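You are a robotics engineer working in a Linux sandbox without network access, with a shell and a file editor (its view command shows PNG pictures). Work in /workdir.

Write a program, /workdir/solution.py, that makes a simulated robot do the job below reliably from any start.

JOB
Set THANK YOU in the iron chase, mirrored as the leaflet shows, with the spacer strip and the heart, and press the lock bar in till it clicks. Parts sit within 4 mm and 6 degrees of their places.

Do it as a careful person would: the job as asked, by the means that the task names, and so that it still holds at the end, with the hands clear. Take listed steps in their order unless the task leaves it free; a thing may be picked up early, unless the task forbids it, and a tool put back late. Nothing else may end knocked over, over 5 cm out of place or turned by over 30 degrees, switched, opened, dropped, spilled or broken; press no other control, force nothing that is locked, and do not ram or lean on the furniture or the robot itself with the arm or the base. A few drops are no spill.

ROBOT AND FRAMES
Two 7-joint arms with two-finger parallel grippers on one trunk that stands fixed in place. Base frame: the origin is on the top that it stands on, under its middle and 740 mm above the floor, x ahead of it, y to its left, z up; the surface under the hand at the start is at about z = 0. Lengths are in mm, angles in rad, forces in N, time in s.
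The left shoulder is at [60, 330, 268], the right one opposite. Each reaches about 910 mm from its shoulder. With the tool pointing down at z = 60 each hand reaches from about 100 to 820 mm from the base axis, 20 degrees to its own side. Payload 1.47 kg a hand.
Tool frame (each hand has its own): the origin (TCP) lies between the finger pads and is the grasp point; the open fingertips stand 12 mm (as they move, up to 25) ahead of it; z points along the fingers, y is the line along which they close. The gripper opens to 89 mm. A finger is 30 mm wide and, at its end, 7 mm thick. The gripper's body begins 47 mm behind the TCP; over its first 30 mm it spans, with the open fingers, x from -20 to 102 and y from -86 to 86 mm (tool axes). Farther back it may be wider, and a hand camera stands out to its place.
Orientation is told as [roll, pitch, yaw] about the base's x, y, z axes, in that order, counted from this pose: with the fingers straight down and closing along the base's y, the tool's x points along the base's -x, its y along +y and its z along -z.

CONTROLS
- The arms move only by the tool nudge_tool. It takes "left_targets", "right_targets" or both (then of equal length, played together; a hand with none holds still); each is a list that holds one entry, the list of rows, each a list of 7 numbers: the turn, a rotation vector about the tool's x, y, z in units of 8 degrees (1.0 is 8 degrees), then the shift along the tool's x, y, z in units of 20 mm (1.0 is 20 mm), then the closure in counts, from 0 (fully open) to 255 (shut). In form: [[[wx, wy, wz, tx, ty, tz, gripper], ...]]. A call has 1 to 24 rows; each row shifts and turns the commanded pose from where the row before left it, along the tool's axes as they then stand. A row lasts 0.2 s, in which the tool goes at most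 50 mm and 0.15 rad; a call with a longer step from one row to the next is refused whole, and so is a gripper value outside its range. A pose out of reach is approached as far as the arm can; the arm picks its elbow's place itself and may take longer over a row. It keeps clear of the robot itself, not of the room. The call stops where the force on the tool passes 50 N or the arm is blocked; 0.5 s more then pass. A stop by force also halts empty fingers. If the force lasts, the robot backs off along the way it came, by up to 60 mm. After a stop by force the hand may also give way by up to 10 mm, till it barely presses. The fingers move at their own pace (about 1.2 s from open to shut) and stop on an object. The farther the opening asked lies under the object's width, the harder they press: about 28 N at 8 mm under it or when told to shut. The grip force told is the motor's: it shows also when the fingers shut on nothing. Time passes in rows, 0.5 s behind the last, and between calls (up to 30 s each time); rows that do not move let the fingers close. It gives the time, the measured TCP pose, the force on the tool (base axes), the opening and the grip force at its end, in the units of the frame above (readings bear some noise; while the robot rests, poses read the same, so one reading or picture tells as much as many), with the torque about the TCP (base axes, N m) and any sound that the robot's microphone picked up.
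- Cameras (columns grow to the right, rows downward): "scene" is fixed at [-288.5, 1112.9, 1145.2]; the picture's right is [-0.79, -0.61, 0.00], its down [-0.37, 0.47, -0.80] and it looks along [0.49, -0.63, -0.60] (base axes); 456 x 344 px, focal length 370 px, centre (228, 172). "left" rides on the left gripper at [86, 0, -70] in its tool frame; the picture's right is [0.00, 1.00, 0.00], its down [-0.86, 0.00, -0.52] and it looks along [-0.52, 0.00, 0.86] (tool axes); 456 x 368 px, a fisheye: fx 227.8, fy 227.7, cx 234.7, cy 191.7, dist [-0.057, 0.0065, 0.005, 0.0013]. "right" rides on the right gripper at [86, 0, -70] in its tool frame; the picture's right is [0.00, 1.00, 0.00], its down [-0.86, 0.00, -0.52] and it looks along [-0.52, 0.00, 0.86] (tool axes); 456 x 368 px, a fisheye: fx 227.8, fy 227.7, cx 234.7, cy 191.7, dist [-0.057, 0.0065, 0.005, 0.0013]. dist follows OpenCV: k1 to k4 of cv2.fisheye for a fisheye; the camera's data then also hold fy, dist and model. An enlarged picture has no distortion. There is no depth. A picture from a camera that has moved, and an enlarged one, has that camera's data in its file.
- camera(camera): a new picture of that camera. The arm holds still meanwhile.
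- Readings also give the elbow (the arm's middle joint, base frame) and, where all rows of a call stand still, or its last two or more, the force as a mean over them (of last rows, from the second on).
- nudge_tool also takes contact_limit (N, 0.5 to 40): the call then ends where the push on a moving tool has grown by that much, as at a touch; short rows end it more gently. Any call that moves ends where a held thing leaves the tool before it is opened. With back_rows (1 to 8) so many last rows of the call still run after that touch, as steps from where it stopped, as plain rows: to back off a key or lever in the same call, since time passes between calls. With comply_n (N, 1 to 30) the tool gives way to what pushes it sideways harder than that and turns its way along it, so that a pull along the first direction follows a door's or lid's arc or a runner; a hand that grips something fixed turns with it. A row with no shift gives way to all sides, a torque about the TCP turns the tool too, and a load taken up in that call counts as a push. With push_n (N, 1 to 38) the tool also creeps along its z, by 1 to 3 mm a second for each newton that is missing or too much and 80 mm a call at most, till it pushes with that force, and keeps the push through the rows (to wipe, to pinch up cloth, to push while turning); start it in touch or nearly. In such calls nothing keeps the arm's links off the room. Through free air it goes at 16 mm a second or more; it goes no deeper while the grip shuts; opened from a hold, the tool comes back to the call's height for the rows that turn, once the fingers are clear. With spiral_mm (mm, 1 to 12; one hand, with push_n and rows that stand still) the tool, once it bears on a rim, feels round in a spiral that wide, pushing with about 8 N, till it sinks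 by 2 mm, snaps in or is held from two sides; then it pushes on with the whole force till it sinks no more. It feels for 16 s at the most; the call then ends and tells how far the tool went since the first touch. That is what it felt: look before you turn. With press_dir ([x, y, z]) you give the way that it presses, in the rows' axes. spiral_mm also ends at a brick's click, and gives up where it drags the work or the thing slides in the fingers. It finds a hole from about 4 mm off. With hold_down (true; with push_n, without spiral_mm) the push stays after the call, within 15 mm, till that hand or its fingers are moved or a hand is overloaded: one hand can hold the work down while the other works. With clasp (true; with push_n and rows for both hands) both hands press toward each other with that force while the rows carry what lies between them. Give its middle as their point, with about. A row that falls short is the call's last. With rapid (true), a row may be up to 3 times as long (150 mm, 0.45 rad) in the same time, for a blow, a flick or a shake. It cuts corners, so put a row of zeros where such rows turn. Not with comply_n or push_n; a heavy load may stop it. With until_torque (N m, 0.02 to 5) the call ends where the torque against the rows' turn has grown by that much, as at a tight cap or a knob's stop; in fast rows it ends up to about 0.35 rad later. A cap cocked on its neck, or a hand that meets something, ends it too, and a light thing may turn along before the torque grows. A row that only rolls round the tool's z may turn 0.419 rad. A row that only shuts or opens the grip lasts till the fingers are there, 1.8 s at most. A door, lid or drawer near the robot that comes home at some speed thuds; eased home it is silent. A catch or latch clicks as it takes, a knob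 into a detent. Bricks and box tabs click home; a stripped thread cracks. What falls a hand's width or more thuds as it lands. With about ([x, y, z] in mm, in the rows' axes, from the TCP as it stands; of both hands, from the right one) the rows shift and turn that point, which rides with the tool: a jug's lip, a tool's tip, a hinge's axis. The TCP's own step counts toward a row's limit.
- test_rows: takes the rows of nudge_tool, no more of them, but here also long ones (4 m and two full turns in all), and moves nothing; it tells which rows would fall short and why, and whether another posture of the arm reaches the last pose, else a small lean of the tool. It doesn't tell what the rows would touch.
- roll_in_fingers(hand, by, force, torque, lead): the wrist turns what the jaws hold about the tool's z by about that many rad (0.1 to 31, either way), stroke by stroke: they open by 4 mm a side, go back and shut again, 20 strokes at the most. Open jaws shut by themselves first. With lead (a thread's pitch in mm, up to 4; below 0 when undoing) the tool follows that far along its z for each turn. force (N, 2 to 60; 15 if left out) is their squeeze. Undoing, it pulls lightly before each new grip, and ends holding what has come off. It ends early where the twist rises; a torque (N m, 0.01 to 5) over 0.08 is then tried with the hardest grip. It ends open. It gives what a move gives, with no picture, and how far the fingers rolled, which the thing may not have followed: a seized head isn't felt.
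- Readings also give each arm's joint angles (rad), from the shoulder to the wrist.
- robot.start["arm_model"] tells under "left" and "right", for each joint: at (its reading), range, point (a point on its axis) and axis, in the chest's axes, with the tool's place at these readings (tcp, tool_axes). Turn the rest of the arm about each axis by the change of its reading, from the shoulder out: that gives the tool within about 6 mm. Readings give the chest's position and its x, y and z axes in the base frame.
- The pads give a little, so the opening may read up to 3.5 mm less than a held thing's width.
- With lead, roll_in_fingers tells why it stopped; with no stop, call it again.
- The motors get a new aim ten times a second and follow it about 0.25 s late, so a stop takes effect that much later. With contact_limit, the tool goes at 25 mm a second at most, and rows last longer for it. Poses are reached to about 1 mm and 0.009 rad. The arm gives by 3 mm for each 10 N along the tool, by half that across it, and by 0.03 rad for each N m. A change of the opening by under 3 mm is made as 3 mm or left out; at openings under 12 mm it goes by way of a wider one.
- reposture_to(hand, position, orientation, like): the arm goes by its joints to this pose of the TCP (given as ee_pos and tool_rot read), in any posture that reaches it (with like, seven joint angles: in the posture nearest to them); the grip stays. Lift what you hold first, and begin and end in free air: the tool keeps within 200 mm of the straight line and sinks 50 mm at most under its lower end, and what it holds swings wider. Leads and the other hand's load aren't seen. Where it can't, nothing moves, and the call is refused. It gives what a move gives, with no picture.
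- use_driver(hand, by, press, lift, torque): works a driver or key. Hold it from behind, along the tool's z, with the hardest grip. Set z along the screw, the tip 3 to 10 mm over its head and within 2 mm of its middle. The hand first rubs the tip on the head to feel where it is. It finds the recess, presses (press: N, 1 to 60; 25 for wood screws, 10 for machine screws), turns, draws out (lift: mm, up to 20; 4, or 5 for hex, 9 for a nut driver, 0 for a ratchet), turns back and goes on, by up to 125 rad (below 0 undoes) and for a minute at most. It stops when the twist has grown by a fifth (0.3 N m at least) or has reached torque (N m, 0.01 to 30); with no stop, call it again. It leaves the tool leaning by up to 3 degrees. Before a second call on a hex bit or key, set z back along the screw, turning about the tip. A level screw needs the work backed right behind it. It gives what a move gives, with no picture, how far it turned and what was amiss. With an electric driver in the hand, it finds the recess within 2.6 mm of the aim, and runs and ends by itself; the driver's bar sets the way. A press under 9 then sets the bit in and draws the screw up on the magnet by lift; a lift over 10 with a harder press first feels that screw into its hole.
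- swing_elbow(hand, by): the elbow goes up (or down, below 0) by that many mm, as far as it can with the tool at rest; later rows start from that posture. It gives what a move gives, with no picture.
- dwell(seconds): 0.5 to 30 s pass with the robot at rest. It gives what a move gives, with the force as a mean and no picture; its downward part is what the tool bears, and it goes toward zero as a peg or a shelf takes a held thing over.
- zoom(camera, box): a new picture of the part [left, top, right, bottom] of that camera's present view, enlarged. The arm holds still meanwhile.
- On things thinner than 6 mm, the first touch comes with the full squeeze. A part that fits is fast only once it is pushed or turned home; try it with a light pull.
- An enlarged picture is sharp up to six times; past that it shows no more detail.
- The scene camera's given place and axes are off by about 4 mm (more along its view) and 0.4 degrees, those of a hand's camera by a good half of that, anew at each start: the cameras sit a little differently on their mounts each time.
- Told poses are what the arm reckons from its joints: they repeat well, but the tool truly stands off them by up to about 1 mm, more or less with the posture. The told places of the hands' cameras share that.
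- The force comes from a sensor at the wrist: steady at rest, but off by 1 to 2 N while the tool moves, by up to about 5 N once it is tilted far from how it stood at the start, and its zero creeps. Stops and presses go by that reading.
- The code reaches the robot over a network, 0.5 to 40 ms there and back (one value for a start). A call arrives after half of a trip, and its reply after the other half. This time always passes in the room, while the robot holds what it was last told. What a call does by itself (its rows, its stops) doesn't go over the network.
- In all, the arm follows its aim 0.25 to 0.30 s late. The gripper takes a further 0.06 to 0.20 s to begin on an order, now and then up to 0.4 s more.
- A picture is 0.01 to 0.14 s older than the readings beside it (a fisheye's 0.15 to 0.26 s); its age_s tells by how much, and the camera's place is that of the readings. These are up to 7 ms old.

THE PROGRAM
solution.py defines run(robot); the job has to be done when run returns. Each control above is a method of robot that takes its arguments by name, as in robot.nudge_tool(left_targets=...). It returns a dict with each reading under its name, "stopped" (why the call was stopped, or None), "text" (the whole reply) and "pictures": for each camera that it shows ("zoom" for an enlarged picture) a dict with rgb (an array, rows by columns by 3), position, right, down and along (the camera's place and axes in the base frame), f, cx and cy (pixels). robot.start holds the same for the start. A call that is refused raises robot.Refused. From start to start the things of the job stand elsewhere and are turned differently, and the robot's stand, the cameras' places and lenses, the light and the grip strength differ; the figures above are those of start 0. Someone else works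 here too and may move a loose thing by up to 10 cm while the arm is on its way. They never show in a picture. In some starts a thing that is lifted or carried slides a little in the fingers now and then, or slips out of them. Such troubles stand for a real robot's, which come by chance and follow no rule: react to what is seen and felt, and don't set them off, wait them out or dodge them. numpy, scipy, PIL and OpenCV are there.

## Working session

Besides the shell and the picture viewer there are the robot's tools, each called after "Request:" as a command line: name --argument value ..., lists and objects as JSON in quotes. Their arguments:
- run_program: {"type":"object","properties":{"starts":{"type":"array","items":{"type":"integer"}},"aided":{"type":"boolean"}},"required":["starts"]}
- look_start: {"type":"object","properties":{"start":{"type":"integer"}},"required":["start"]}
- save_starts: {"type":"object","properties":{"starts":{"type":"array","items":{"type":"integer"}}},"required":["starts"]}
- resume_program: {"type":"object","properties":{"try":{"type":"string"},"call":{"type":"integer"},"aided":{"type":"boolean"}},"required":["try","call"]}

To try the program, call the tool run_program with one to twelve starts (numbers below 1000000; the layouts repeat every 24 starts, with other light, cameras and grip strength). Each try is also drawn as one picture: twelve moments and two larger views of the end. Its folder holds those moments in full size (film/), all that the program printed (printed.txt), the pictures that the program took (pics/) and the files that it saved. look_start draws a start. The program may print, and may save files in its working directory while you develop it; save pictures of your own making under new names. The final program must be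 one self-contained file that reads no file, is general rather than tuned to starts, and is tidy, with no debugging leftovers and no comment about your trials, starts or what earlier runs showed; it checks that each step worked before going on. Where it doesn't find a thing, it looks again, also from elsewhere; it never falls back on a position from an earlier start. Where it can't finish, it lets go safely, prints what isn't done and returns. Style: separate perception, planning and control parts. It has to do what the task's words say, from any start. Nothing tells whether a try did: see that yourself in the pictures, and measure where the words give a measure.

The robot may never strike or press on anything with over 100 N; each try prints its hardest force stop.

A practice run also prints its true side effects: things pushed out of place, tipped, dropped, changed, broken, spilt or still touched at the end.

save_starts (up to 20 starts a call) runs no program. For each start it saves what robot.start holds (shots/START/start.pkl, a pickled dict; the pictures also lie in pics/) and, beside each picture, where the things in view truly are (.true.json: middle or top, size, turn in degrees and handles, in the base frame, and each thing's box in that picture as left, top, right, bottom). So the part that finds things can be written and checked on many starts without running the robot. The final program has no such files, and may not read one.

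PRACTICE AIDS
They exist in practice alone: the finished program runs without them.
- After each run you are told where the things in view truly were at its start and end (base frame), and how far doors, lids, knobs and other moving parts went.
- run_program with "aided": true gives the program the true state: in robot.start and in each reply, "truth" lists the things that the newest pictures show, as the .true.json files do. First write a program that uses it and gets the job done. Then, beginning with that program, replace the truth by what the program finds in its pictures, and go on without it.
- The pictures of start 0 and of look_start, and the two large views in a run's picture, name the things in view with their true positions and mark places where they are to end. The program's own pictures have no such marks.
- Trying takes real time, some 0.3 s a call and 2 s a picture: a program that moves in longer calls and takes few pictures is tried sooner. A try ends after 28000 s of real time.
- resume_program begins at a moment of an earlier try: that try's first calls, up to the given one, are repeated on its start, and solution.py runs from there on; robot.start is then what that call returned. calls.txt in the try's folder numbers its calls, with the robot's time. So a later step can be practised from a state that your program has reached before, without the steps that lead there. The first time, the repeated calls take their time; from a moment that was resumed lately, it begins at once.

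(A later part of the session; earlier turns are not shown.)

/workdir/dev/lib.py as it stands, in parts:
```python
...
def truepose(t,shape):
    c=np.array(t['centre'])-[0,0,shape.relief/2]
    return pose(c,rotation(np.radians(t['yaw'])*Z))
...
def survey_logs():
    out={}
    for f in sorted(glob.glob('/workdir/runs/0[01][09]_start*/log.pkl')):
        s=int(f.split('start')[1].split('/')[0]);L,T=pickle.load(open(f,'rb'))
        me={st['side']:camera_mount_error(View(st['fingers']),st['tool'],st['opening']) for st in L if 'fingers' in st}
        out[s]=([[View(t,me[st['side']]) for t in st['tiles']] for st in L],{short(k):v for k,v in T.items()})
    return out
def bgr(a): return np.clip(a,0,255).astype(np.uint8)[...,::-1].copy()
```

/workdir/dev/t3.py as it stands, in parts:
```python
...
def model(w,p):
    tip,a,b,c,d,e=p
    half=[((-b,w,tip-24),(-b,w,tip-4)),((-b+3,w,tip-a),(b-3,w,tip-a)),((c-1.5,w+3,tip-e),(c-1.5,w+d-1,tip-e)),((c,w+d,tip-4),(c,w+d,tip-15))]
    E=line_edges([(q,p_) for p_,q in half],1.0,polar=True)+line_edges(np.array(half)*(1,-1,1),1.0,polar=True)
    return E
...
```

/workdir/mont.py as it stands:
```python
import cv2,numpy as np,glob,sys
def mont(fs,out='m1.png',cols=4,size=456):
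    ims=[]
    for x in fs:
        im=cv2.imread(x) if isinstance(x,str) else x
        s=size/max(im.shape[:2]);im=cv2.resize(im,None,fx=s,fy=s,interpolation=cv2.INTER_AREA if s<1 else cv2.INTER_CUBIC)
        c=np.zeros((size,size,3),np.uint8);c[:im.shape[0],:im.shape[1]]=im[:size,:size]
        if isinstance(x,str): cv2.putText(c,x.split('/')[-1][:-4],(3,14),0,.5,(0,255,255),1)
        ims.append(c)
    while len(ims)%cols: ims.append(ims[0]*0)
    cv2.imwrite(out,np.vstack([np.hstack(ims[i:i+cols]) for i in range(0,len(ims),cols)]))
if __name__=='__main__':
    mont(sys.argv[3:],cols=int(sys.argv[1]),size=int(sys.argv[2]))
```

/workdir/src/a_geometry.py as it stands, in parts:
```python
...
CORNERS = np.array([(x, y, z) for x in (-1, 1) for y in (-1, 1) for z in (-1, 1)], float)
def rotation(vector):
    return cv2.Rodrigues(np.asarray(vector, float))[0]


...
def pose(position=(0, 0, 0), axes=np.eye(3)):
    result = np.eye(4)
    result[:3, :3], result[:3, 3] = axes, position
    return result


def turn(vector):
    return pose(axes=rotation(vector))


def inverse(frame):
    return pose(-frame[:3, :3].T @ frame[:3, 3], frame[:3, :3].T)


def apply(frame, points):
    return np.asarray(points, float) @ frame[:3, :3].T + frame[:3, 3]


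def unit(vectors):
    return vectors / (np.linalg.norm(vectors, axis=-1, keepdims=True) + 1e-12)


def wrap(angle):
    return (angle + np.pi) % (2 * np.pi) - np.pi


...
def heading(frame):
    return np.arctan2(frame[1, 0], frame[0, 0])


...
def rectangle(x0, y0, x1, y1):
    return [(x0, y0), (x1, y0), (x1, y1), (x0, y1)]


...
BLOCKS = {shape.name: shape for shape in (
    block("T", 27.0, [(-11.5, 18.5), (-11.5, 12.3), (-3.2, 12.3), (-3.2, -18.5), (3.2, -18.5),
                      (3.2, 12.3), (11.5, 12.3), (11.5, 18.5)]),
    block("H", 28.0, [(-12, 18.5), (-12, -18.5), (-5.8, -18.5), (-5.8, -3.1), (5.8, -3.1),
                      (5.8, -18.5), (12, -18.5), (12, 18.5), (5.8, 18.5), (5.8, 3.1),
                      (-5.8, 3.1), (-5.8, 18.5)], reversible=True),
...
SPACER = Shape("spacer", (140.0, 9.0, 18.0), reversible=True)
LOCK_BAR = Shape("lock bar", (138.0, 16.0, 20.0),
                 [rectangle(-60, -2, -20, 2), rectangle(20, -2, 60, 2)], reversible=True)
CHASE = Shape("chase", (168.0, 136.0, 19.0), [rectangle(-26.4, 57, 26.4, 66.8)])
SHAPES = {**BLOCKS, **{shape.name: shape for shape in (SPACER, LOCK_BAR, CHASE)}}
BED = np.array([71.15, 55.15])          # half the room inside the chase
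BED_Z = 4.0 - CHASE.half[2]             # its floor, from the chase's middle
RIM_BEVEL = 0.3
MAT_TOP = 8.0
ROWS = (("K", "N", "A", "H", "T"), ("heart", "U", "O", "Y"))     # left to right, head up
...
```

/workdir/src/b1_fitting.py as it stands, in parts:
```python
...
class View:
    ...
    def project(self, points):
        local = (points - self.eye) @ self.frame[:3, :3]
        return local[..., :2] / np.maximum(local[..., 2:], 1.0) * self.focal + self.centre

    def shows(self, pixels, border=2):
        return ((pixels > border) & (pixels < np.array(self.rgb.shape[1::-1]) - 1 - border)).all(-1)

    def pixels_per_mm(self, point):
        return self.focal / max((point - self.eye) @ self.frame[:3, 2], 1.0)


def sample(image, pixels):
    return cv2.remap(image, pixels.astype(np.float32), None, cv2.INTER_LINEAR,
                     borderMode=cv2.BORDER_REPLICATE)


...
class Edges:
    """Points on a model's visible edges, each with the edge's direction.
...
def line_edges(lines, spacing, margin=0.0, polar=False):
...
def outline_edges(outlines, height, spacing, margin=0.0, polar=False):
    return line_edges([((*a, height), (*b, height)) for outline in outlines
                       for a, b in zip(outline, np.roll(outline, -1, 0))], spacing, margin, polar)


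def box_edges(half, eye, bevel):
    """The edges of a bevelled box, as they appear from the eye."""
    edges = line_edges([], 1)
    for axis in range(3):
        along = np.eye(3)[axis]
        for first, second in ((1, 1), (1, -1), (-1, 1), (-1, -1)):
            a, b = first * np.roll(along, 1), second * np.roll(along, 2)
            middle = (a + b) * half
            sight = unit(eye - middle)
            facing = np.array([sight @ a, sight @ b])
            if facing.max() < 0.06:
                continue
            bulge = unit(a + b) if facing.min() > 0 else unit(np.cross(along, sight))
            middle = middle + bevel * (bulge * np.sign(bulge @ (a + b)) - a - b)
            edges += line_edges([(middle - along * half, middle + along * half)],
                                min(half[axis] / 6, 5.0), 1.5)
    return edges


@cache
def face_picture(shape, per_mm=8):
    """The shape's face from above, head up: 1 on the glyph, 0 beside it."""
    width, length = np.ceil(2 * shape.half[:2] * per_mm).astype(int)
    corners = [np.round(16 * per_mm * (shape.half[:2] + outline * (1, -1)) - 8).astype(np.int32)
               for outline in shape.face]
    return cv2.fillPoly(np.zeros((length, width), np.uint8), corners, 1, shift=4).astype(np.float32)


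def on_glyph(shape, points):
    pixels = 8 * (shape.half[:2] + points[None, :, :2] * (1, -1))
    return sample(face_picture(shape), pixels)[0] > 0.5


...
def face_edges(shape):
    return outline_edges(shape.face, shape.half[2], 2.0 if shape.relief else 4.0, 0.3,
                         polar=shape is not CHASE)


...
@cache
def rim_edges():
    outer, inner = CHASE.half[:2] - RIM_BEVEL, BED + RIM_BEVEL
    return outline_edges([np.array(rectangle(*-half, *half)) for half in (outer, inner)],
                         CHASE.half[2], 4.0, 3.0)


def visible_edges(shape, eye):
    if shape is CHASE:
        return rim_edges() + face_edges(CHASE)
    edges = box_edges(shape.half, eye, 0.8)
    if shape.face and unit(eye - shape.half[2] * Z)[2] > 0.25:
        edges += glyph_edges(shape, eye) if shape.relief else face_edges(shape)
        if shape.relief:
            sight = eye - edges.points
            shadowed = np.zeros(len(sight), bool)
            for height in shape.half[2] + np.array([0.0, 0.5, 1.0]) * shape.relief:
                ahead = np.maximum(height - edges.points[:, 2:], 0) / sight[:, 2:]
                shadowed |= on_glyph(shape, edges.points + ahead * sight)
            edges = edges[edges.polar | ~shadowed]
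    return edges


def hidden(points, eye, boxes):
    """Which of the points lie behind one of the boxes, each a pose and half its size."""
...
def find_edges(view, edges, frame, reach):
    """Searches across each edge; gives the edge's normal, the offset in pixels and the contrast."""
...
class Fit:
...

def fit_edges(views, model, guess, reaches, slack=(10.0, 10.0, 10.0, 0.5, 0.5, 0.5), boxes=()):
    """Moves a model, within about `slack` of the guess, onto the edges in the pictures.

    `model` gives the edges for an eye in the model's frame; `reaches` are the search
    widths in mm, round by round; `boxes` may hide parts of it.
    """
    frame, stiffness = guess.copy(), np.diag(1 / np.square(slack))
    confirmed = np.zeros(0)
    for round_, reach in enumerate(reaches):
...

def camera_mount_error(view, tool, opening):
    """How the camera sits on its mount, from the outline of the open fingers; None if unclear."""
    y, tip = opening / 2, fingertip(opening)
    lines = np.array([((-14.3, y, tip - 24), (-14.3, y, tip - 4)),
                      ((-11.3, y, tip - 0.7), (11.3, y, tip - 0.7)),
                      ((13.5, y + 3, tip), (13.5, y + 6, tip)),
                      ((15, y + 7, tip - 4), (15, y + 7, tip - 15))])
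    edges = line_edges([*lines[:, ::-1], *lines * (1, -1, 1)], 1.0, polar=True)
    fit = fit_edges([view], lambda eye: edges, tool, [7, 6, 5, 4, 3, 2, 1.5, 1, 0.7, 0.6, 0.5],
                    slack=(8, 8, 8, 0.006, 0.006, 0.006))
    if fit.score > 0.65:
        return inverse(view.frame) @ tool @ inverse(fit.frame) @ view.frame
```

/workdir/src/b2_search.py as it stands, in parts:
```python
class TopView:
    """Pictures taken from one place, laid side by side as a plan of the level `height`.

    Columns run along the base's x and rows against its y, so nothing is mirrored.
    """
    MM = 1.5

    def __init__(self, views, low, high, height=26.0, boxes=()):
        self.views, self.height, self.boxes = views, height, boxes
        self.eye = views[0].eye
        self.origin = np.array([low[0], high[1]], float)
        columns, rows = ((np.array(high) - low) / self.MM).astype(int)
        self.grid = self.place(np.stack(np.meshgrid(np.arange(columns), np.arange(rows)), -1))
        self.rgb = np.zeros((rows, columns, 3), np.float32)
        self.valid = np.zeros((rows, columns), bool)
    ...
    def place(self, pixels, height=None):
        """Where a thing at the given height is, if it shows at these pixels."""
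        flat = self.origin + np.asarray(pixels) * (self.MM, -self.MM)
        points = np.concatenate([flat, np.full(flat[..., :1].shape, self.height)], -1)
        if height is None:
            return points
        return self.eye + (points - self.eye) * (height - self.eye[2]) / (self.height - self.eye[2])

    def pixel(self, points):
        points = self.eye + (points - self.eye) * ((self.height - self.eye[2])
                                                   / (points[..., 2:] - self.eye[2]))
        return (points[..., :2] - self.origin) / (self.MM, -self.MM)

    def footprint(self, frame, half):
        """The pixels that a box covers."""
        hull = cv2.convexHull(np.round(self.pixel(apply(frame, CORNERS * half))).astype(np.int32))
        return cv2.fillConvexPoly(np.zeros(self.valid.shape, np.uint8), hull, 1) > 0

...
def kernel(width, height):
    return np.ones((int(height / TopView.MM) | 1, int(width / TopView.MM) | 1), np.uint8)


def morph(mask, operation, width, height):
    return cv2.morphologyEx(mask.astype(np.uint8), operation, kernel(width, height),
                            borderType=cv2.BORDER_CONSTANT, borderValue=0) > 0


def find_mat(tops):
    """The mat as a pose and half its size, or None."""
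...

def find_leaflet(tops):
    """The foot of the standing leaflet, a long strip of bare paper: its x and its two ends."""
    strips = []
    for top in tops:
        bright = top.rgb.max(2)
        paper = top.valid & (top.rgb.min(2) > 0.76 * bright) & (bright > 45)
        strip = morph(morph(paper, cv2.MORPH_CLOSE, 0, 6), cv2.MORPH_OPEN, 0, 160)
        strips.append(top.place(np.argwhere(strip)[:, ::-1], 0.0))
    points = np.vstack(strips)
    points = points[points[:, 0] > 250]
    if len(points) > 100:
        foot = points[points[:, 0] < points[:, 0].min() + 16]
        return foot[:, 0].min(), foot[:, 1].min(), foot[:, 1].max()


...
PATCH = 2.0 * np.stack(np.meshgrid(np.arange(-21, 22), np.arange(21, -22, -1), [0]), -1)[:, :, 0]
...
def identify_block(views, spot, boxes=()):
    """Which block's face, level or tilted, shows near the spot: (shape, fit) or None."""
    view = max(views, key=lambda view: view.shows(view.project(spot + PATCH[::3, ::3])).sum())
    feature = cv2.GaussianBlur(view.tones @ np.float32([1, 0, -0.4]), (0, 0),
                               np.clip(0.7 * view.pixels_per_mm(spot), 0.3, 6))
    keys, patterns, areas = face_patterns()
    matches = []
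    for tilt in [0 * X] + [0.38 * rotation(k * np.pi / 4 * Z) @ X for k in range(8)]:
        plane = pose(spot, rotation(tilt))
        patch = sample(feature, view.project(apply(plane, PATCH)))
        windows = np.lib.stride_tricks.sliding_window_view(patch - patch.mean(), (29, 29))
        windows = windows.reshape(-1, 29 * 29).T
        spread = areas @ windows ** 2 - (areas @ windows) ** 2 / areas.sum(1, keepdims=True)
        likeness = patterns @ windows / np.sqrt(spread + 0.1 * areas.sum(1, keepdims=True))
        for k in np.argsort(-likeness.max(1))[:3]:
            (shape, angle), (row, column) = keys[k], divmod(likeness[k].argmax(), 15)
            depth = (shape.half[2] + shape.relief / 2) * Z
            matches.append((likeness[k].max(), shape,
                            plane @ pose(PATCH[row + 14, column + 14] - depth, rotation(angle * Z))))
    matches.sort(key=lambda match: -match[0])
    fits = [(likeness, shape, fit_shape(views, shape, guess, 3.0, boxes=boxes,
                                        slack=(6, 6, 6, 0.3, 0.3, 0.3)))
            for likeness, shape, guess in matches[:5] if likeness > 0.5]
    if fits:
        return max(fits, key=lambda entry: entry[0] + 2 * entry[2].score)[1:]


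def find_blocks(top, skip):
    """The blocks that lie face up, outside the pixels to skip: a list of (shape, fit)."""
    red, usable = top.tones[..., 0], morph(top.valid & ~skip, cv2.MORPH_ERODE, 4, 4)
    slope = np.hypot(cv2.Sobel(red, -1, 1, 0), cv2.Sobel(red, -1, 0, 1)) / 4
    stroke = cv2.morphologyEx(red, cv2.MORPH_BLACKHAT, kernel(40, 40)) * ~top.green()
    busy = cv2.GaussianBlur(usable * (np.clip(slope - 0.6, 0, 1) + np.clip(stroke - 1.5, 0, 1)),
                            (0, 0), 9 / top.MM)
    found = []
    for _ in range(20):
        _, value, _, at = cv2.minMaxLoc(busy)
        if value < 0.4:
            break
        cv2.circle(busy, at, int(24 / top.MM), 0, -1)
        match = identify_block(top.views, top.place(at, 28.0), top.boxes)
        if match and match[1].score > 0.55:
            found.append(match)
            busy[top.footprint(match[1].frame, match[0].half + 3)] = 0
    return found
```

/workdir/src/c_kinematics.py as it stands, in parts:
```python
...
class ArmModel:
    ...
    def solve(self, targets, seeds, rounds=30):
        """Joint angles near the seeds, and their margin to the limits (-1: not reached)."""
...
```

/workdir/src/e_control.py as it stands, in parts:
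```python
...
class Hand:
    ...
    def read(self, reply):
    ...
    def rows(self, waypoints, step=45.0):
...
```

```bash
cd /workdir; python3 - <<'E'
import re
p='src/b1_fitting.py';s=open(p).read()
a=s.index('@cache\ndef rim_edges');b=s.index('def visible_edges')
s=s[:a]+'''@cache
def rim_edges():
    outer, inner = CHASE.half[:2] - RIM_BEVEL, BED + RIM_BEVEL
    return outline_edges([np.array(rectangle(*-outer, *outer)),
                          np.array(rectangle(*-inner, *inner))[::-1]], CHASE.half[2], 4.0, 3.0, True)


def chase_edges(eye):
    """The rim is darker than what lies behind it, but brighter than its own walls."""
    edges = rim_edges()
    lean = (np.cross(edges.tangents, Z) * unit(eye - edges.points)).sum(1)
    tangents = edges.tangents * np.where(lean > 0, -1, 1)[:, None]
    return Edges(edges.points, tangents, edges.polar)[(lean < 0) | (lean > 0.08)] + face_edges(CHASE)


'''+s[b:]
s=s.replace("        return rim_edges() + face_edges(CHASE)\n","        return chase_edges(eye)\n")
a=s.index('def fit_edges');b=s.index('def camera_mount_error')
s=s[:a]+'''def edges_in_view(views, model, frame, boxes):
    seen = []
    for view in views:
        edges = model(apply(inverse(frame), view.eye))
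        points = apply(frame, edges.points)
        edges = edges[view.shows(view.project(points)) & ~hidden(points, view.eye, boxes)]
        if len(edges.points) > 3:
            seen.append((view, edges))
    return seen


def fit_edges(views, model, guess, reaches, slack=(10.0, 10.0, 10.0, 0.5, 0.5, 0.5), boxes=()):
    """Moves a model, within about `slack` of the guess, onto the edges in the pictures.

    `model` gives the edges for an eye in the model's frame; `reaches` are the search
    widths in mm, round by round; `boxes` may hide parts of it.
    """
    frame, stiffness = guess.copy(), np.diag(1 / np.square(slack))
    for count, reach in enumerate(reaches):
        if count % 3 == 0:
            seen = edges_in_view(views, model, frame, boxes)
            if not seen:
                return Fit(guess, 0.0)
        slopes, errors, weights = [], [], []
        for view, edges in seen:
            width = max(reach * view.pixels_per_mm(frame[:3, 3]), 1.5)
            across, offset, contrast = find_edges(view, edges, frame, width)
            points = apply(frame, edges.points)
            moved = view.project(points + 0.1 * frame[:3, :3].T[:, None]) - view.project(points)
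            gradient = (moved * across).sum(2).T / 0.1
            slopes.append(np.c_[gradient, np.cross(edges.points, gradient)] / width)
            errors.append(offset / width)
            weights.append(np.clip(contrast / 0.7 - 0.2, 0, 1) * (1 + edges.polar))
        slopes, errors, weights = np.vstack(slopes), np.hstack(errors), np.hstack(weights)
        drift = inverse(guess) @ frame
        drift = np.r_[drift[:3, 3], cv2.Rodrigues(drift[:3, :3])[0].ravel()]
        step = np.zeros(6)
        for _ in range(4):
            weighted = slopes.T * weights / (1 + ((errors - slopes @ step) / 0.35) ** 2)
            step = np.linalg.solve(weighted @ slopes + stiffness,
                                   weighted @ errors - stiffness @ drift)
        frame = frame @ pose(step[:3], rotation(step[3:]))
    confirmed = []
    for view, edges in seen:
        scale = view.pixels_per_mm(frame[:3, 3])
        _, offset, contrast = find_edges(view, edges, frame, max(1.5 * scale, 4.0))
        confirmed += list(np.clip(contrast / 0.4 - 0.3, 0, 1)
                          * np.exp(-(offset / max(0.5 * scale, 1.2)) ** 2))
    return Fit(frame, np.mean(confirmed), len(confirmed))


def fit_shape(views, shape, guess, reach=2.5, **options):
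    corners = apply(guess, CORNERS * shape.half)
    views = [view for view in views if view.shows(view.project(np.r_[corners, [guess[:3, 3]]])).any()]
    reaches = [*np.geomspace(reach, 0.6, 7), 0.6, 0.6]
    return fit_edges(views, lambda eye: visible_edges(shape, eye), guess, reaches, **options)


'''+s[b:]
a=s.index('def box_edges');b=s.index('@cache\ndef face_picture')
s=s[:a]+'''@cache
def sharp_box_edges(shape):
    """A box's edges, and the normals of the two faces that meet at each point."""
    edges, normals = line_edges([], 1), []
    for along in np.eye(3):
        for first, second in ((1, 1), (1, -1), (-1, 1), (-1, -1)):
            a, b = first * np.roll(along, 1), second * np.roll(along, 2)
            line = line_edges([((a + b - along) * shape.half, (a + b + along) * shape.half)],
                              min(shape.half @ along / 6, 5.0), 1.5)
            edges += line
            normals += [(a, b)] * len(line.points)
    return edges, np.array(normals)


def box_edges(shape, eye):
    """The edges of a slightly rounded box, as they appear from the eye."""
    edges, normals = sharp_box_edges(shape)
    sight, corner = unit(eye - edges.points), normals.sum(1)
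    facing = (normals * sight[:, None]).sum(2)
    bulge = unit(np.where(facing.min(1)[:, None] > 0, corner, np.cross(edges.tangents, sight)))
    bulge *= np.sign((bulge * corner).sum(1))[:, None]
    points = edges.points + BEVEL * (bulge - corner)
    shown = (facing.max(1) > 0.06) & ((facing.min(1) < 0) | (facing.min(1) > 0.08))
    return Edges(points, edges.tangents, edges.polar)[shown]


'''+s[b:]
s=s.replace("box_edges(shape.half, eye, 0.8)","box_edges(shape, eye)")
open(p,'w').write(s)

p='src/a_geometry.py';s=open(p).read()
s=s.replace("RIM_BEVEL = 0.3\n","BEVEL, RIM_BEVEL = 0.6, 0.3\n")
open(p,'w').write(s)

p='src/b2_search.py';s=open(p).read()
s=s.replace("    MM = 1.5\n","    MM = 2.0\n")
a=s.index('def find_leaflet');b=s.index('PATCH = ')
s=s[:a]+'''def find_leaflet(tops, mat):
    """The foot of the leaflet, a long strip of bare paper behind the mat: its x and its two ends."""
    strips = []
    for top in tops:
        bright = top.rgb.max(2)
        paper = top.valid & (top.rgb.min(2) > 0.76 * bright) & (bright > 45)
        strip = morph(morph(paper, cv2.MORPH_CLOSE, 0, 6), cv2.MORPH_OPEN, 0, 160)
        strips.append(top.place(np.argwhere(strip)[:, ::-1], 0.0))
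    points = np.vstack(strips)
    points = points[points[:, 0] > mat[0][0, 3] + mat[1][:2].min() - 30]
    if len(points) > 100:
        foot = points[points[:, 0] < points[:, 0].min() + 16]
        return foot[:, 0].min(), foot[:, 1].min(), foot[:, 1].max()


def scan(top, image, rate, count):
    """The best places for a pattern at any turn: (value, pixel, heading), best first.

    `rate` gives the value at each pixel of an image in which the pattern runs along the rows.
    """
    side = int(np.hypot(*image.shape))
    middle = np.array(image.shape[::-1]) / 2
    usable = morph(top.valid, cv2.MORPH_ERODE, 6, 6).astype(np.float32)
    found = []
    for degrees in range(0, 180, 3):
        warp = cv2.getRotationMatrix2D(middle, -degrees, 1)
        warp[:, 2] += side / 2 - middle
        values = rate(*(cv2.warpAffine(layer, warp, (side, side)) for layer in (image, usable)))
        for _ in range(3):
            _, value, _, at = cv2.minMaxLoc(values)
            cv2.circle(values, at, 15, -1e3, -1)
            found.append((value, cv2.invertAffineTransform(warp) @ (*at, 1), np.radians(degrees)))
    best = []
    for value, at, angle in sorted(found, key=lambda entry: -entry[0]):
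        if len(best) < count and all(np.linalg.norm(at - other) > 16
                                     or abs(np.sin(angle - turned)) > 0.3
                                     for _, other, turned in best):
            best.append((value, at, angle))
    return best


def shifted(image, right, down):
    """The image as seen from that many mm farther right and down."""
    return np.roll(image, (-round(down / TopView.MM), -round(right / TopView.MM)), (0, 1))


def mean(image, width, height):
    return cv2.blur(image, kernel(width, height).shape[::-1])


def scan_bright_rectangles(top, image, length, widths, count):
    def rate(turned, usable):
        sides = []
        for right, down, span, gaps in ((0, 1, (0.9 * length, 0), widths),
                                        (1, 0, (0, 0.8 * min(widths)), [length])):
            slope = cv2.Sobel(turned, -1, right, down, scale=0.25) * usable
            slope = mean(slope / (abs(slope) + 1.5), *span)
            rise, fall = (cv2.dilate(sign * slope, kernel(8 * right, 4 * down)) for sign in (1, -1))
            sides.append(np.max([np.minimum(shifted(rise, -right * gap / 2, -down * gap / 2),
                                            shifted(fall, right * gap / 2, down * gap / 2))
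                                 for gap in gaps], 0))
        return sides[0] + 0.5 * sides[1]
    return scan(top, image, rate, count)


def colours(views, frame, points):
    """The colours at some of a part's points, from the picture that shows most of them."""
    pixels = [view.project(apply(frame, points)) for view in views]
    best = np.argmax([view.shows(at).sum() for view, at in zip(views, pixels)])
    shown = views[best].shows(pixels[best])
    return 1 + sample(views[best].rgb, pixels[best][None])[0][shown if shown.sum() > 2 else ...]


def best_fit(views, shape, guesses, reach, **options):
    return max((fit_shape(views, shape, guess, reach, **options) for guess in guesses),
               key=lambda fit: fit.score)


def label_strength(views, frame):
    """How much the place of the chase's label looks like brass, from 0 to 1."""
    points = [(x, y, CHASE.half[2]) for x in (-23, -19, -15, 15, 19, 23) for y in (60, 62, 64)]
    red, _, blue = np.median(colours(views, frame, points), axis=0)
    return np.clip((red - blue) / (red + 30), 0, 1)


def find_chase(top):
    """Looks for the dark rim, and takes the end with the brass label for the head."""
    def rate(turned, usable):
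        x, y = (CHASE.half[:2] + BED) / 2
        long, short = mean(turned * usable, 2 * x, 10), mean(turned * usable, 10, 2 * y)
        walls = [shifted(long, 0, y), shifted(long, 0, -y), shifted(short, x, 0),
                 shifted(short, -x, 0)]
        return sum(walls) + 2 * np.min(walls, 0)
    valley = cv2.morphologyEx(top.tones[..., 1], cv2.MORPH_BLACKHAT, kernel(36, 36))
    (_, at, angle), = scan(top, np.tanh(valley / 2.5), rate, 1)
    guess = pose(top.place(at, MAT_TOP + CHASE.size[2]) - CHASE.half[2] * Z, rotation(angle * Z))
    away = unit((guess[:3, 3] - top.eye) * (1, 1, 0))
    fit = best_fit(top.views, CHASE, [pose(k * away) @ guess for k in (0, 4, 8)], 6.0,
                   boxes=top.boxes, slack=(10, 10, 4, 0.08, 0.08, 0.3))
    guess = max((fit.frame, fit.frame @ turn(np.pi * Z)),
                key=lambda frame: label_strength(top.views, frame))
    return fit_shape(top.views, CHASE, guess, boxes=top.boxes, slack=(4, 4, 4, 0.05, 0.05, 0.1))


def looks_like(shape, views, frame):
    """Whether the part's upper side has the colours that it should have."""
    if shape is CHASE:
        return label_strength(views, frame) > 0.25
    if shape.relief:
        points = PATCH[np.all(abs(PATCH) < shape.half - 2, -1)] + shape.half[2] * Z
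        dark = np.median(colours(views, frame, points[on_glyph(shape, points)] + shape.relief * Z), 0)
        light = np.percentile(colours(views, frame, points[~on_glyph(shape, points)]), 75, axis=0)
        return (light[0] > 1.25 * dark[0] and light[0] > 1.5 * light[2]
                and dark[2] / dark[0] > light[2] / light[0] - 0.05)
    up = 1 + np.argmax(abs(frame[2, 1:3]))
    rgb = colours(views, frame, np.outer(np.linspace(-62, 62, 32), X)
                  + np.eye(3)[up] * shape.half * np.sign(frame[2, up]))
    blue, green = np.percentile(rgb[:, 2] / rgb[:, 0], 60), np.median(rgb[:, 1] / rgb[:, 0])
    if shape is LOCK_BAR:
        return blue > 0.8 and green < 1.25
    return 0.4 < blue < 0.88 and 0.76 < green < 1.1


def fit_strip(views, shape, spot, angle, boxes=()):
    """The best fit for the spacer or the lock bar, upright or on its side, near the spot."""
    eye, guesses = views[0].eye, []
    for roll, height in ((0.0, shape.size[2]), (np.pi / 2, shape.size[1])):
        for ground, slope in ((MAT_TOP, 0), (0, 0), (MAT_TOP, 0.1), (MAT_TOP, -0.1)):
            top = eye + (spot - eye) * (ground + height - eye[2]) / (spot[2] - eye[2])
            guesses.append(pose(top - height / 2 * Z, rotation(angle * Z))
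                           @ turn(slope * Y) @ turn(roll * X))
    return best_fit(views, shape, guesses, 4.5, boxes=boxes, slack=(10, 3, 3, 0.1, 0.1, 0.1))


def find_strips(top):
    """Fits for whatever might be the spacer or the lock bar: a list of (shape, fit)."""
    found = []
    for value, at, angle in scan_bright_rectangles(top, top.tones.mean(2), 139, (8, 12, 16, 20), 4):
        for shape in (SPACER, LOCK_BAR):
            middle = pose(top.place(at) - shape.half[2] * Z, rotation(angle * Z))
            if value > 0.3 and looks_like(shape, top.views, middle):
                found.append((shape, fit_strip(top.views, shape, top.place(at), angle, top.boxes)))
    return found


'''+s[b:]
a=s.index("    matches.sort(key");
s=s[:a]+'''    matches.sort(key=lambda match: -match[0])
    fits = [(likeness, shape, fit_shape(views, shape, guess, 3.0, boxes=boxes,
                                        slack=(6, 6, 6, 0.3, 0.3, 0.3)))
            for likeness, shape, guess in matches[:4] if likeness > 0.55]
    fits = [entry for entry in fits if looks_like(entry[1], views, entry[2].frame)]
    if fits:
        return max(fits, key=lambda entry: entry[0] + 2 * entry[2].score)[1:]


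def block_spots(top, skip):
    """Places with dark strokes and many edges, outside the pixels to skip; the clearest first."""
    red, usable = top.tones[..., 0], morph(top.valid & ~skip, cv2.MORPH_ERODE, 4, 4)
    slope = np.hypot(cv2.Sobel(red, -1, 1, 0), cv2.Sobel(red, -1, 0, 1)) / 4
    stroke = cv2.morphologyEx(red, cv2.MORPH_BLACKHAT, kernel(40, 40))
    stroke *= ~morph(top.green(), cv2.MORPH_DILATE, 4, 4)
    busy = cv2.GaussianBlur(usable * (np.clip(slope - 0.8, 0, 1.5) + np.clip(stroke - 1.5, 0, 1)),
                            (0, 0), 10 / top.MM)
    spots = []
    while len(spots) < 20 and busy.max() > 0.45:
        at = cv2.minMaxLoc(busy)[3]
        peak = cv2.dilate(busy, kernel(6, 6))
        spots.append((busy.max(), top.place(at, 28.0)))
        cv2.circle(busy, at, int(32 / top.MM), 0, -1)
    return spots
'''
open(p,'w').write(s)
E
cat > dev/t4.py <<'E'
import os;os.environ['OMP_NUM_THREADS']='1';os.environ['OPENBLAS_NUM_THREADS']='1'
exec(open('dev/lib.py').read());cv2.setNumThreads(1)
D=survey_logs()
def one(s):
  t0=time.time();T=D[s][1]
  tops=[TopView(vs,(10,vs[0].eye[1]-270),(620,vs[0].eye[1]+270)) for vs in D[s][0]]
  mat=find_mat(tops);lf=find_leaflet(tops,mat)
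  out={};sp=[];tt=np.zeros(3)
  for top in tops:
    if lf: top.valid&=~((top.place(np.stack(np.meshgrid(*[np.arange(n) for n in top.valid.shape[::-1]]),-1),0.)[...,0]>lf[0]-3)&(abs(top.grid[...,1]-(lf[1]+lf[2])/2)<(lf[2]-lf[1])/2+40))
    t1=time.time();c=find_chase(top);r=[(CHASE,c)] if looks_like(CHASE,top.views,c.frame) and c.score>.3 else [];t2=time.time()
    skip=top.footprint(c.frame,CHASE.half) if r else np.zeros_like(top.valid)
    r+=find_strips(top);t3=time.time()
    for v,p in block_spots(top,skip):
        m=identify_block(top.views,p);sp.append((v,p,m))
        if m: r.append(m)
    tt+=[t2-t1,t3-t2,time.time()-t3]
    for sh,f in r: out.setdefault(sh.name,[]).append(f)
  line=[]
  for n,sh in SHAPES.items():
    G=truepose(T[n],sh);o=[]
    for f in sorted(out.get(n,[]),key=lambda f:-f.score):
        if f.score<0.3: continue
        d=np.linalg.norm((f.frame-G)[:2,3]);a=np.degrees(wrap((heading(f.frame)-heading(G))*(1+sh.reversible))/(1+sh.reversible))
        ok=d<9 and abs(a)<8
        if n in('spacer','lock bar') and (abs(f.frame[2,2])<.7)!=(T[n]['tilt']>45): o.append('roll')
        o.append(f"{f.score*100:.0f}"+('' if ok else f'!({d:.0f},{a:.0f})'))
    if n in BLOCKS and not o: o.append('MISS%s'%str(min((round(np.linalg.norm((p-G[:3,3])[:2])),round(v,2)) for v,p,m in sp)))
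    line.append(n[:2]+':'+' '.join(o))
  return f'--- {s} {np.round(lf)} {tt.round(1)} spots {len(sp)} {sum(m is None for v,p,m in sp)}\n'+'|'.join(line)
from multiprocessing import Pool
for o in Pool(2).imap(one,[int(a) for a in sys.argv[1:]] or D): print(o)
E
time python3 dev/t4.py
```

```text
--- 6 [ 491. -232.  187.] [1.3 2.9 5.4] spots 80 48
T:87|H:76 64|A:90|N:78 76|K:87 81|Y:88 81|O:90 89|U:94|he:97 91|L:91 59!(146,-167) 53!(147,-168) 46!(526,40) 46!(288,124) 45!(494,-52) 43!(548,-81) 42!(478,-147) 38!(526,29) 38!(586,13) 38!(488,-59) 38!(123,-72) 36!(857,99) 34!(808,-87) 31!(530,-82) 30!(567,100)|E:MISS(2, np.float32(1.12))|sp:89 roll 73!(41,1) 67!(463,35) 65!(441,38) roll 63!(486,36) 61!(504,36) roll 60!(345,36) roll 57!(49,-0) roll 52!(461,39) roll 48!(322,42) roll 47!(283,42)|lo:97 67!(35,0) 40!(519,35) 40!(301,31) roll 35!(571,35)|ch:69 38!(867,102) 38!(846,-78)
--- 25 [489. 180. 605.] [1.3 2.9 5.6] spots 80 35
T:43!(1030,53) 42!(1073,-121)|H:81|A:82 70 45!(739,63)|N:70 60|K:62|Y:92 40!(365,5)|O:64|U:79|he:92 85 84|L:67 56!(185,22) 52!(1000,10) 49!(515,94) 49!(1119,-178) 49!(1224,162) 47!(542,98) 47!(624,-135) 47!(994,3) 46!(466,75) 45!(168,126) 44!(1033,-158) 42!(1190,168) 42!(995,22) 41!(657,130) 41!(993,7) 40!(988,12) 40!(1012,-56) 39!(630,-165) 39!(331,-62) 38!(162,-70)|E:81 77|sp:100 roll 88!(671,77) 87!(669,75) 77!(562,-19) roll 64!(553,-21) 61!(38,-1) 54!(355,-11) roll 52!(382,-15) roll 44!(534,-15) roll 42!(562,-5)|lo:90 38!(844,20) 33!(44,0) roll 31!(378,-33) 31!(892,-28)|ch:88
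--- 26 [535. 127. 548.] [1.3 2.8 5.7] spots 80 41
T:42!(1199,-66)|H:85 61|A:87 78|N:80|K:93 82|Y:97 36!(173,-141)|O:93 82|U:77|he:95 85|L:90 53!(975,11) 50!(1126,169) 47!(645,-82) 46!(482,-123) 43!(229,-78) 41!(510,-33) 41!(504,170) 40!(858,-78) 40!(481,-132) 39!(955,-170) 38!(310,100) 38!(969,10) 38!(121,-10) 35!(618,-165) 34!(979,136) 32!(480,-163) 32!(216,-171)|E:83 75|sp:91 roll 81!(893,-3) 68!(893,-11) 63!(857,-3) roll 59!(876,-4) roll 56!(893,-5) roll 56!(501,-4) roll 54!(421,85) roll 41!(189,-29) 35!(291,85)|lo:99 36!(893,44) 36!(963,28) 35!(397,57)|ch:90 47!(602,5) 41!(526,-174)
--- 27 [548.  60. 481.] [1.2 3.1 5.7] spots 80 41
T:94 50!(379,-79) 41!(895,146)|H:77 71|A:91|N:74|K:74|Y:83 77|O:89 86|U:86 62|he:90 84|L:81 80 55!(92,-166) 50!(363,6) 49!(350,11) 48!(152,-170) 45!(233,-65) 41!(520,-86) 40!(537,-170) 40!(148,100) 39!(555,-79) 37!(1171,-49) 37!(440,-117) 37!(446,-122) 37!(146,88) 35!(795,148) 32!(346,102) 32!(1119,-46) 31!(495,3) 30!(771,-58)|E:77|sp:roll 89 roll 79!(577,26) 68!(29,-0) roll 68!(580,23) 68!(32,0) 60!(675,27) 57!(490,27) 49!(62,2) roll 40!(493,22) 39!(270,25) 39!(238,26)|lo:95 80!(38,0) 78!(34,-1) 53!(453,67) 40!(461,66) 34!(832,-9)|ch:86 81 40!(627,-66) 38!(467,25)
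--- 28 [533.  32. 456.] [1.3 3.1 5.6] spots 80 39
T:87 85 55 55!(900,-67)|H:96|A:88 84|N:89 83|K:88|Y:89 86 43!(180,-78)|O:83 76|U:MISS(41, np.float32(0.76))|he:92 86 85|L:91 81 57!(109,37) 57!(361,29) 55!(1099,153) 50!(227,-90) 46!(147,-171) 44!(1020,-24) 43!(577,-77) 42!(1015,168) 42!(94,-141) 41!(353,94) 40!(305,-80) 39!(444,124) 39!(376,89) 39!(1112,153) 38!(511,-88) 38!(546,-166) 36!(910,90) 30!(1208,-48)|E:78|sp:92 roll 63!(167,-0) 62!(681,-1) 59!(679,-5) roll 57!(84,1) roll 57!(729,2) roll 55!(520,2) 49!(702,9) 47!(126,1) 41!(92,3)|lo:98 59!(30,0) 40!(67,68) 33!(905,-28) 31!(343,33)|ch:84 42!(538,89) 34!(572,90)
--- 29 [540. 131. 550.] [1.4 3.1 6. ] spots 80 36
T:86 65!(3,-9) 42!(951,-33) 38!(887,151) 37!(905,-27) 34!(843,-78)|H:58!(4,-14) 55|A:86|N:82|K:88 82|Y:90 74 38!(668,119)|O:69|U:76 76|he:92 90|L:94 50!(972,7) 49!(305,-100) 47!(228,-146) 45!(192,4) 43!(656,-71) 43!(537,-91) 42!(577,-24) 40!(958,-176) 39!(850,-81) 39!(540,-77) 39!(531,-83) 38!(989,-172) 38!(919,-134) 37!(820,-127) 36!(988,-171) 36!(615,-168) 32!(272,-50) 31!(533,-122)|E:85 81|sp:96 77!(32,1) 72!(42,-0) roll 62!(570,20) 60!(585,21) roll 57!(498,23) roll 56!(602,25) 51!(584,-66) 48!(225,26) roll 45!(631,-67) roll 43!(552,20)|lo:roll 89 roll 41!(919,9) roll 39!(933,-16) roll 31!(854,28)|ch:85 83 48!(703,15)
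--- 31 [485. -35. 397.] [1.3 2.7 5.8] spots 80 44
T:92 50!(817,15) 38!(925,-8)|H:91 86|A:79|N:79|K:87|Y:86 83 35!(151,156)|O:88 88 88|U:84|he:96 83|L:79 78 58!(717,12) 52!(674,56) 50!(143,-10) 48!(706,-168) 47!(660,4) 44!(619,-128) 43!(1114,-45) 41!(671,51) 41!(1162,137) 40!(646,-36) 39!(426,-74) 39!(458,-174) 37!(467,-166) 35!(650,-42) 35!(126,13) 32!(678,94)|E:78|sp:89 roll 83!(272,-78) 77!(981,-81) 72 roll 67!(488,-78) roll 67!(513,-78) 58!(144,-74) 45!(66,2)|lo:96 70!(35,-0) 33!(619,-48)|ch:82 69 39!(532,-94)
--- 32 [557. 220. 448.] [1.4 3.6 5.6] spots 80 43
T:94 51!(144,-51) 39!(450,-56) 34!(1116,95)|H:84 80|A:67 41!(473,-56) 34!(420,-97)|N:80 37!(385,-34)|K:79|Y:74 71|O:84 70|U:82 50!(419,-27)|he:91 85|L:82 57!(562,-86) 51!(403,39) 50!(401,25) 49!(414,6) 48!(446,-45) 46!(158,145) 46!(750,-67) 45!(392,37) 43!(539,-165) 41!(369,14) 36!(148,-170) 36!(1181,-49) 33!(359,-165) 33!(1036,-17)|E:75|sp:96 roll 82!(678,37) roll 72!(380,39) roll 70!(358,87) 57!(189,41) 56!(153,43) roll 50!(693,44) 47!(683,51) roll 47!(390,86) 45!(248,16) 41!(227,-22) roll 37!(563,40) roll 37!(302,36)|lo:54!(22,-0) 53 36!(798,-47) roll 34!(219,-53) 31!(582,70) 31!(875,-57)|ch:71 67!(10,0) 38!(504,82) 37!(535,172)
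--- 33 [493. 220. 654.] [1.4 2.8 6.2] spots 80 34
T:94 84 54!(1179,172) 37!(844,36) 37!(833,-136)|H:76 71|A:88|N:85 84|K:95 82|Y:98|O:88|U:79|he:95 84|L:88 59!(185,23) 51!(97,14) 48!(482,85) 46!(307,-95) 45!(994,136) 42!(995,-0) 42!(995,3) 40!(1035,-140) 39!(994,13) 39!(641,-86) 39!(630,-170) 39!(1007,-44) 39!(1004,-168) 38!(140,118) 36!(159,86) 36!(991,-48) 36!(1008,-50) 35!(995,10) 34!(1000,13) 34!(635,-106) 33!(765,112) 32!(1019,39) 31!(708,173) 30!(682,-168)|E:86 82|sp:roll 92 87 roll 84!(792,86) 75!(41,-0) roll 72!(680,-12) 70!(51,0) 61!(60,-2) 60!(673,-9)|lo:61|ch:89 71
--- 34 [533.  82. 503.] [1.5 3.6 6.1] spots 80 38
T:96 86 60!(923,-37) 52!(949,144) 47!(988,-46)|H:92 86|A:MISS(99, np.float32(1.38))|N:92|K:89 78|Y:86 79 40!(119,94)|O:MISS(94, np.float32(0.96))|U:91 87|he:83 82|L:95 81 53!(412,31) 52!(173,109) 48!(410,37) 47!(542,-85) 43!(148,-171) 43!(650,-64) 42!(979,168) 42!(820,-66) 41!(503,47) 41!(342,60) 41!(311,-177) 40!(731,-72) 39!(750,-59) 37!(632,-63) 36!(633,55) 35!(686,-86) 35!(518,-162) 34!(831,-169) 34!(436,-173) 34!(467,-137) 33!(132,90)|E:81|sp:75 63!(32,1) roll 62!(716,34) roll 57!(491,35) roll 57!(464,35) roll 55!(644,36) roll 52!(557,-54) roll 47!(275,-47) 44!(405,0) roll 44!(574,-55) roll 42!(541,-57) 42!(271,34)|lo:72 64!(516,-78) 37!(845,1) 32!(846,15)|ch:87 36!(500,-97)
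--- 35 [487.  26. 450.] [1.2 3.3 5.9] spots 80 42
T:93 80 35!(876,-20)|H:73|A:82|N:73|K:86 86|Y:85 82|O:89 85|U:86 82|he:93 89 81|L:84 76 54!(507,-170) 54!(1006,176) 47!(148,-170) 45!(706,6) 44!(1074,-21) 42!(705,7) 41!(506,-168) 41!(343,54) 40!(797,132) 39!(124,-12) 38!(767,-30) 34!(765,-31) 34!(149,121) 33!(775,-12) 31!(1032,168)|E:83|sp:89 75!(23,-0) 66!(356,88) 62!(713,-86) roll 61!(697,85) roll 60!(720,88) 48!(519,81) 42!(596,84)|lo:99 55!(31,-1) 39!(300,-36) roll 37!(312,56) roll 35!(274,66) 32!(885,14) 30!(908,46)|ch:92 74!(12,-0) 44!(592,-158)
--- 36 [538. 131. 552.] [1.5 3.2 6. ] spots 80 41
T:83 82 42!(1061,10) 39!(607,-92)|H:89 87|A:88 81|N:92|K:82 71|Y:88 87 34!(320,152)|O:87|U:85|he:94 90|L:92 54!(174,41) 52!(637,-84) 51!(291,102) 49!(1129,169) 49!(150,-171) 44!(856,-77) 42!(985,-169) 41!(176,36) 40!(611,-176) 39!(867,-62) 39!(1055,-6) 38!(970,23) 38!(974,11) 36!(578,-120) 35!(466,151) 33!(990,-176) 32!(180,80) 31!(613,107)|E:81|sp:96 95 82!(751,80) 66!(30,-1) roll 65!(757,79) roll 58!(763,82) 55!(41,-1) 47!(414,-10) roll 37!(442,-10)|lo:88 42!(863,90) 38!(185,-84) 36!(878,68) 36!(387,-5) 33!(794,-80)|ch:85 52!(564,167) 40!(504,-11)
--- 37 [ 489. -140.  284.] [1.4 3.  5.6] spots 80 49
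T:84 78|H:90 76|A:83 82|N:81|K:91 74|Y:96|O:81|U:89 89 85|he:95|L:88 57!(139,-167) 49!(245,-153) 47!(512,61) 47!(638,-172) 46!(637,-165) 45!(526,176) 43!(589,-161) 42!(614,-101) 38!(871,99) 37!(325,-162) 36!(626,-87) 36!(755,143) 34!(601,100) 33!(482,155)|E:82|sp:84 roll 82!(412,-63) 81!(420,-66) 80!(416,-62) 73 roll 60!(430,-62) roll 54!(241,-62) roll 51!(39,-0) 45!(358,-90)|lo:70 66 66!(496,-84) 35!(463,8) 33!(311,-6) 33!(392,18)|ch:82 40!(825,-88) 32!(802,91)
real	1m14.546s
user	2m9.083s
sys	0m7.118s
```

```bash
cd /workdir; cat > dev/t5.py <<'E'
exec(open('dev/lib.py').read())
D=survey_logs();ims=[]
for s,k in ((34,0),(34,1),(28,3),(25,3),(32,0),(37,0),(27,1),(31,0)):
    vs=D[s][0][k];top=TopView(vs,(10,vs[0].eye[1]-270),(620,vs[0].eye[1]+270))
    im=cv2.resize(bgr(top.rgb),None,fx=2,fy=2)
    for v,p in block_spots(top,np.zeros_like(top.valid)):
        u=(top.pixel(p)*2).astype(int);cv2.circle(im,tuple(u.tolist()),3,(0,255,255),-1);cv2.putText(im,f'{v:.1f}',tuple((u+5).tolist()),0,.45,(255,255,255),1)
    for sh,f in find_strips(top):
        u=(top.pixel(apply(f.frame,[[-70,0,9],[70,0,9]]))*2).astype(int);cv2.line(im,tuple(u[0].tolist()),tuple(u[1].tolist()),(255,0,255),1);cv2.putText(im,f'{sh.name[0]}{f.score:.2f}',tuple(u[0].tolist()),0,.5,(255,0,255),2)
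    ims.append(im)
mont(ims,cols=4,size=500)
E
python3 dev/t5.py
```

```text
(no output)
```

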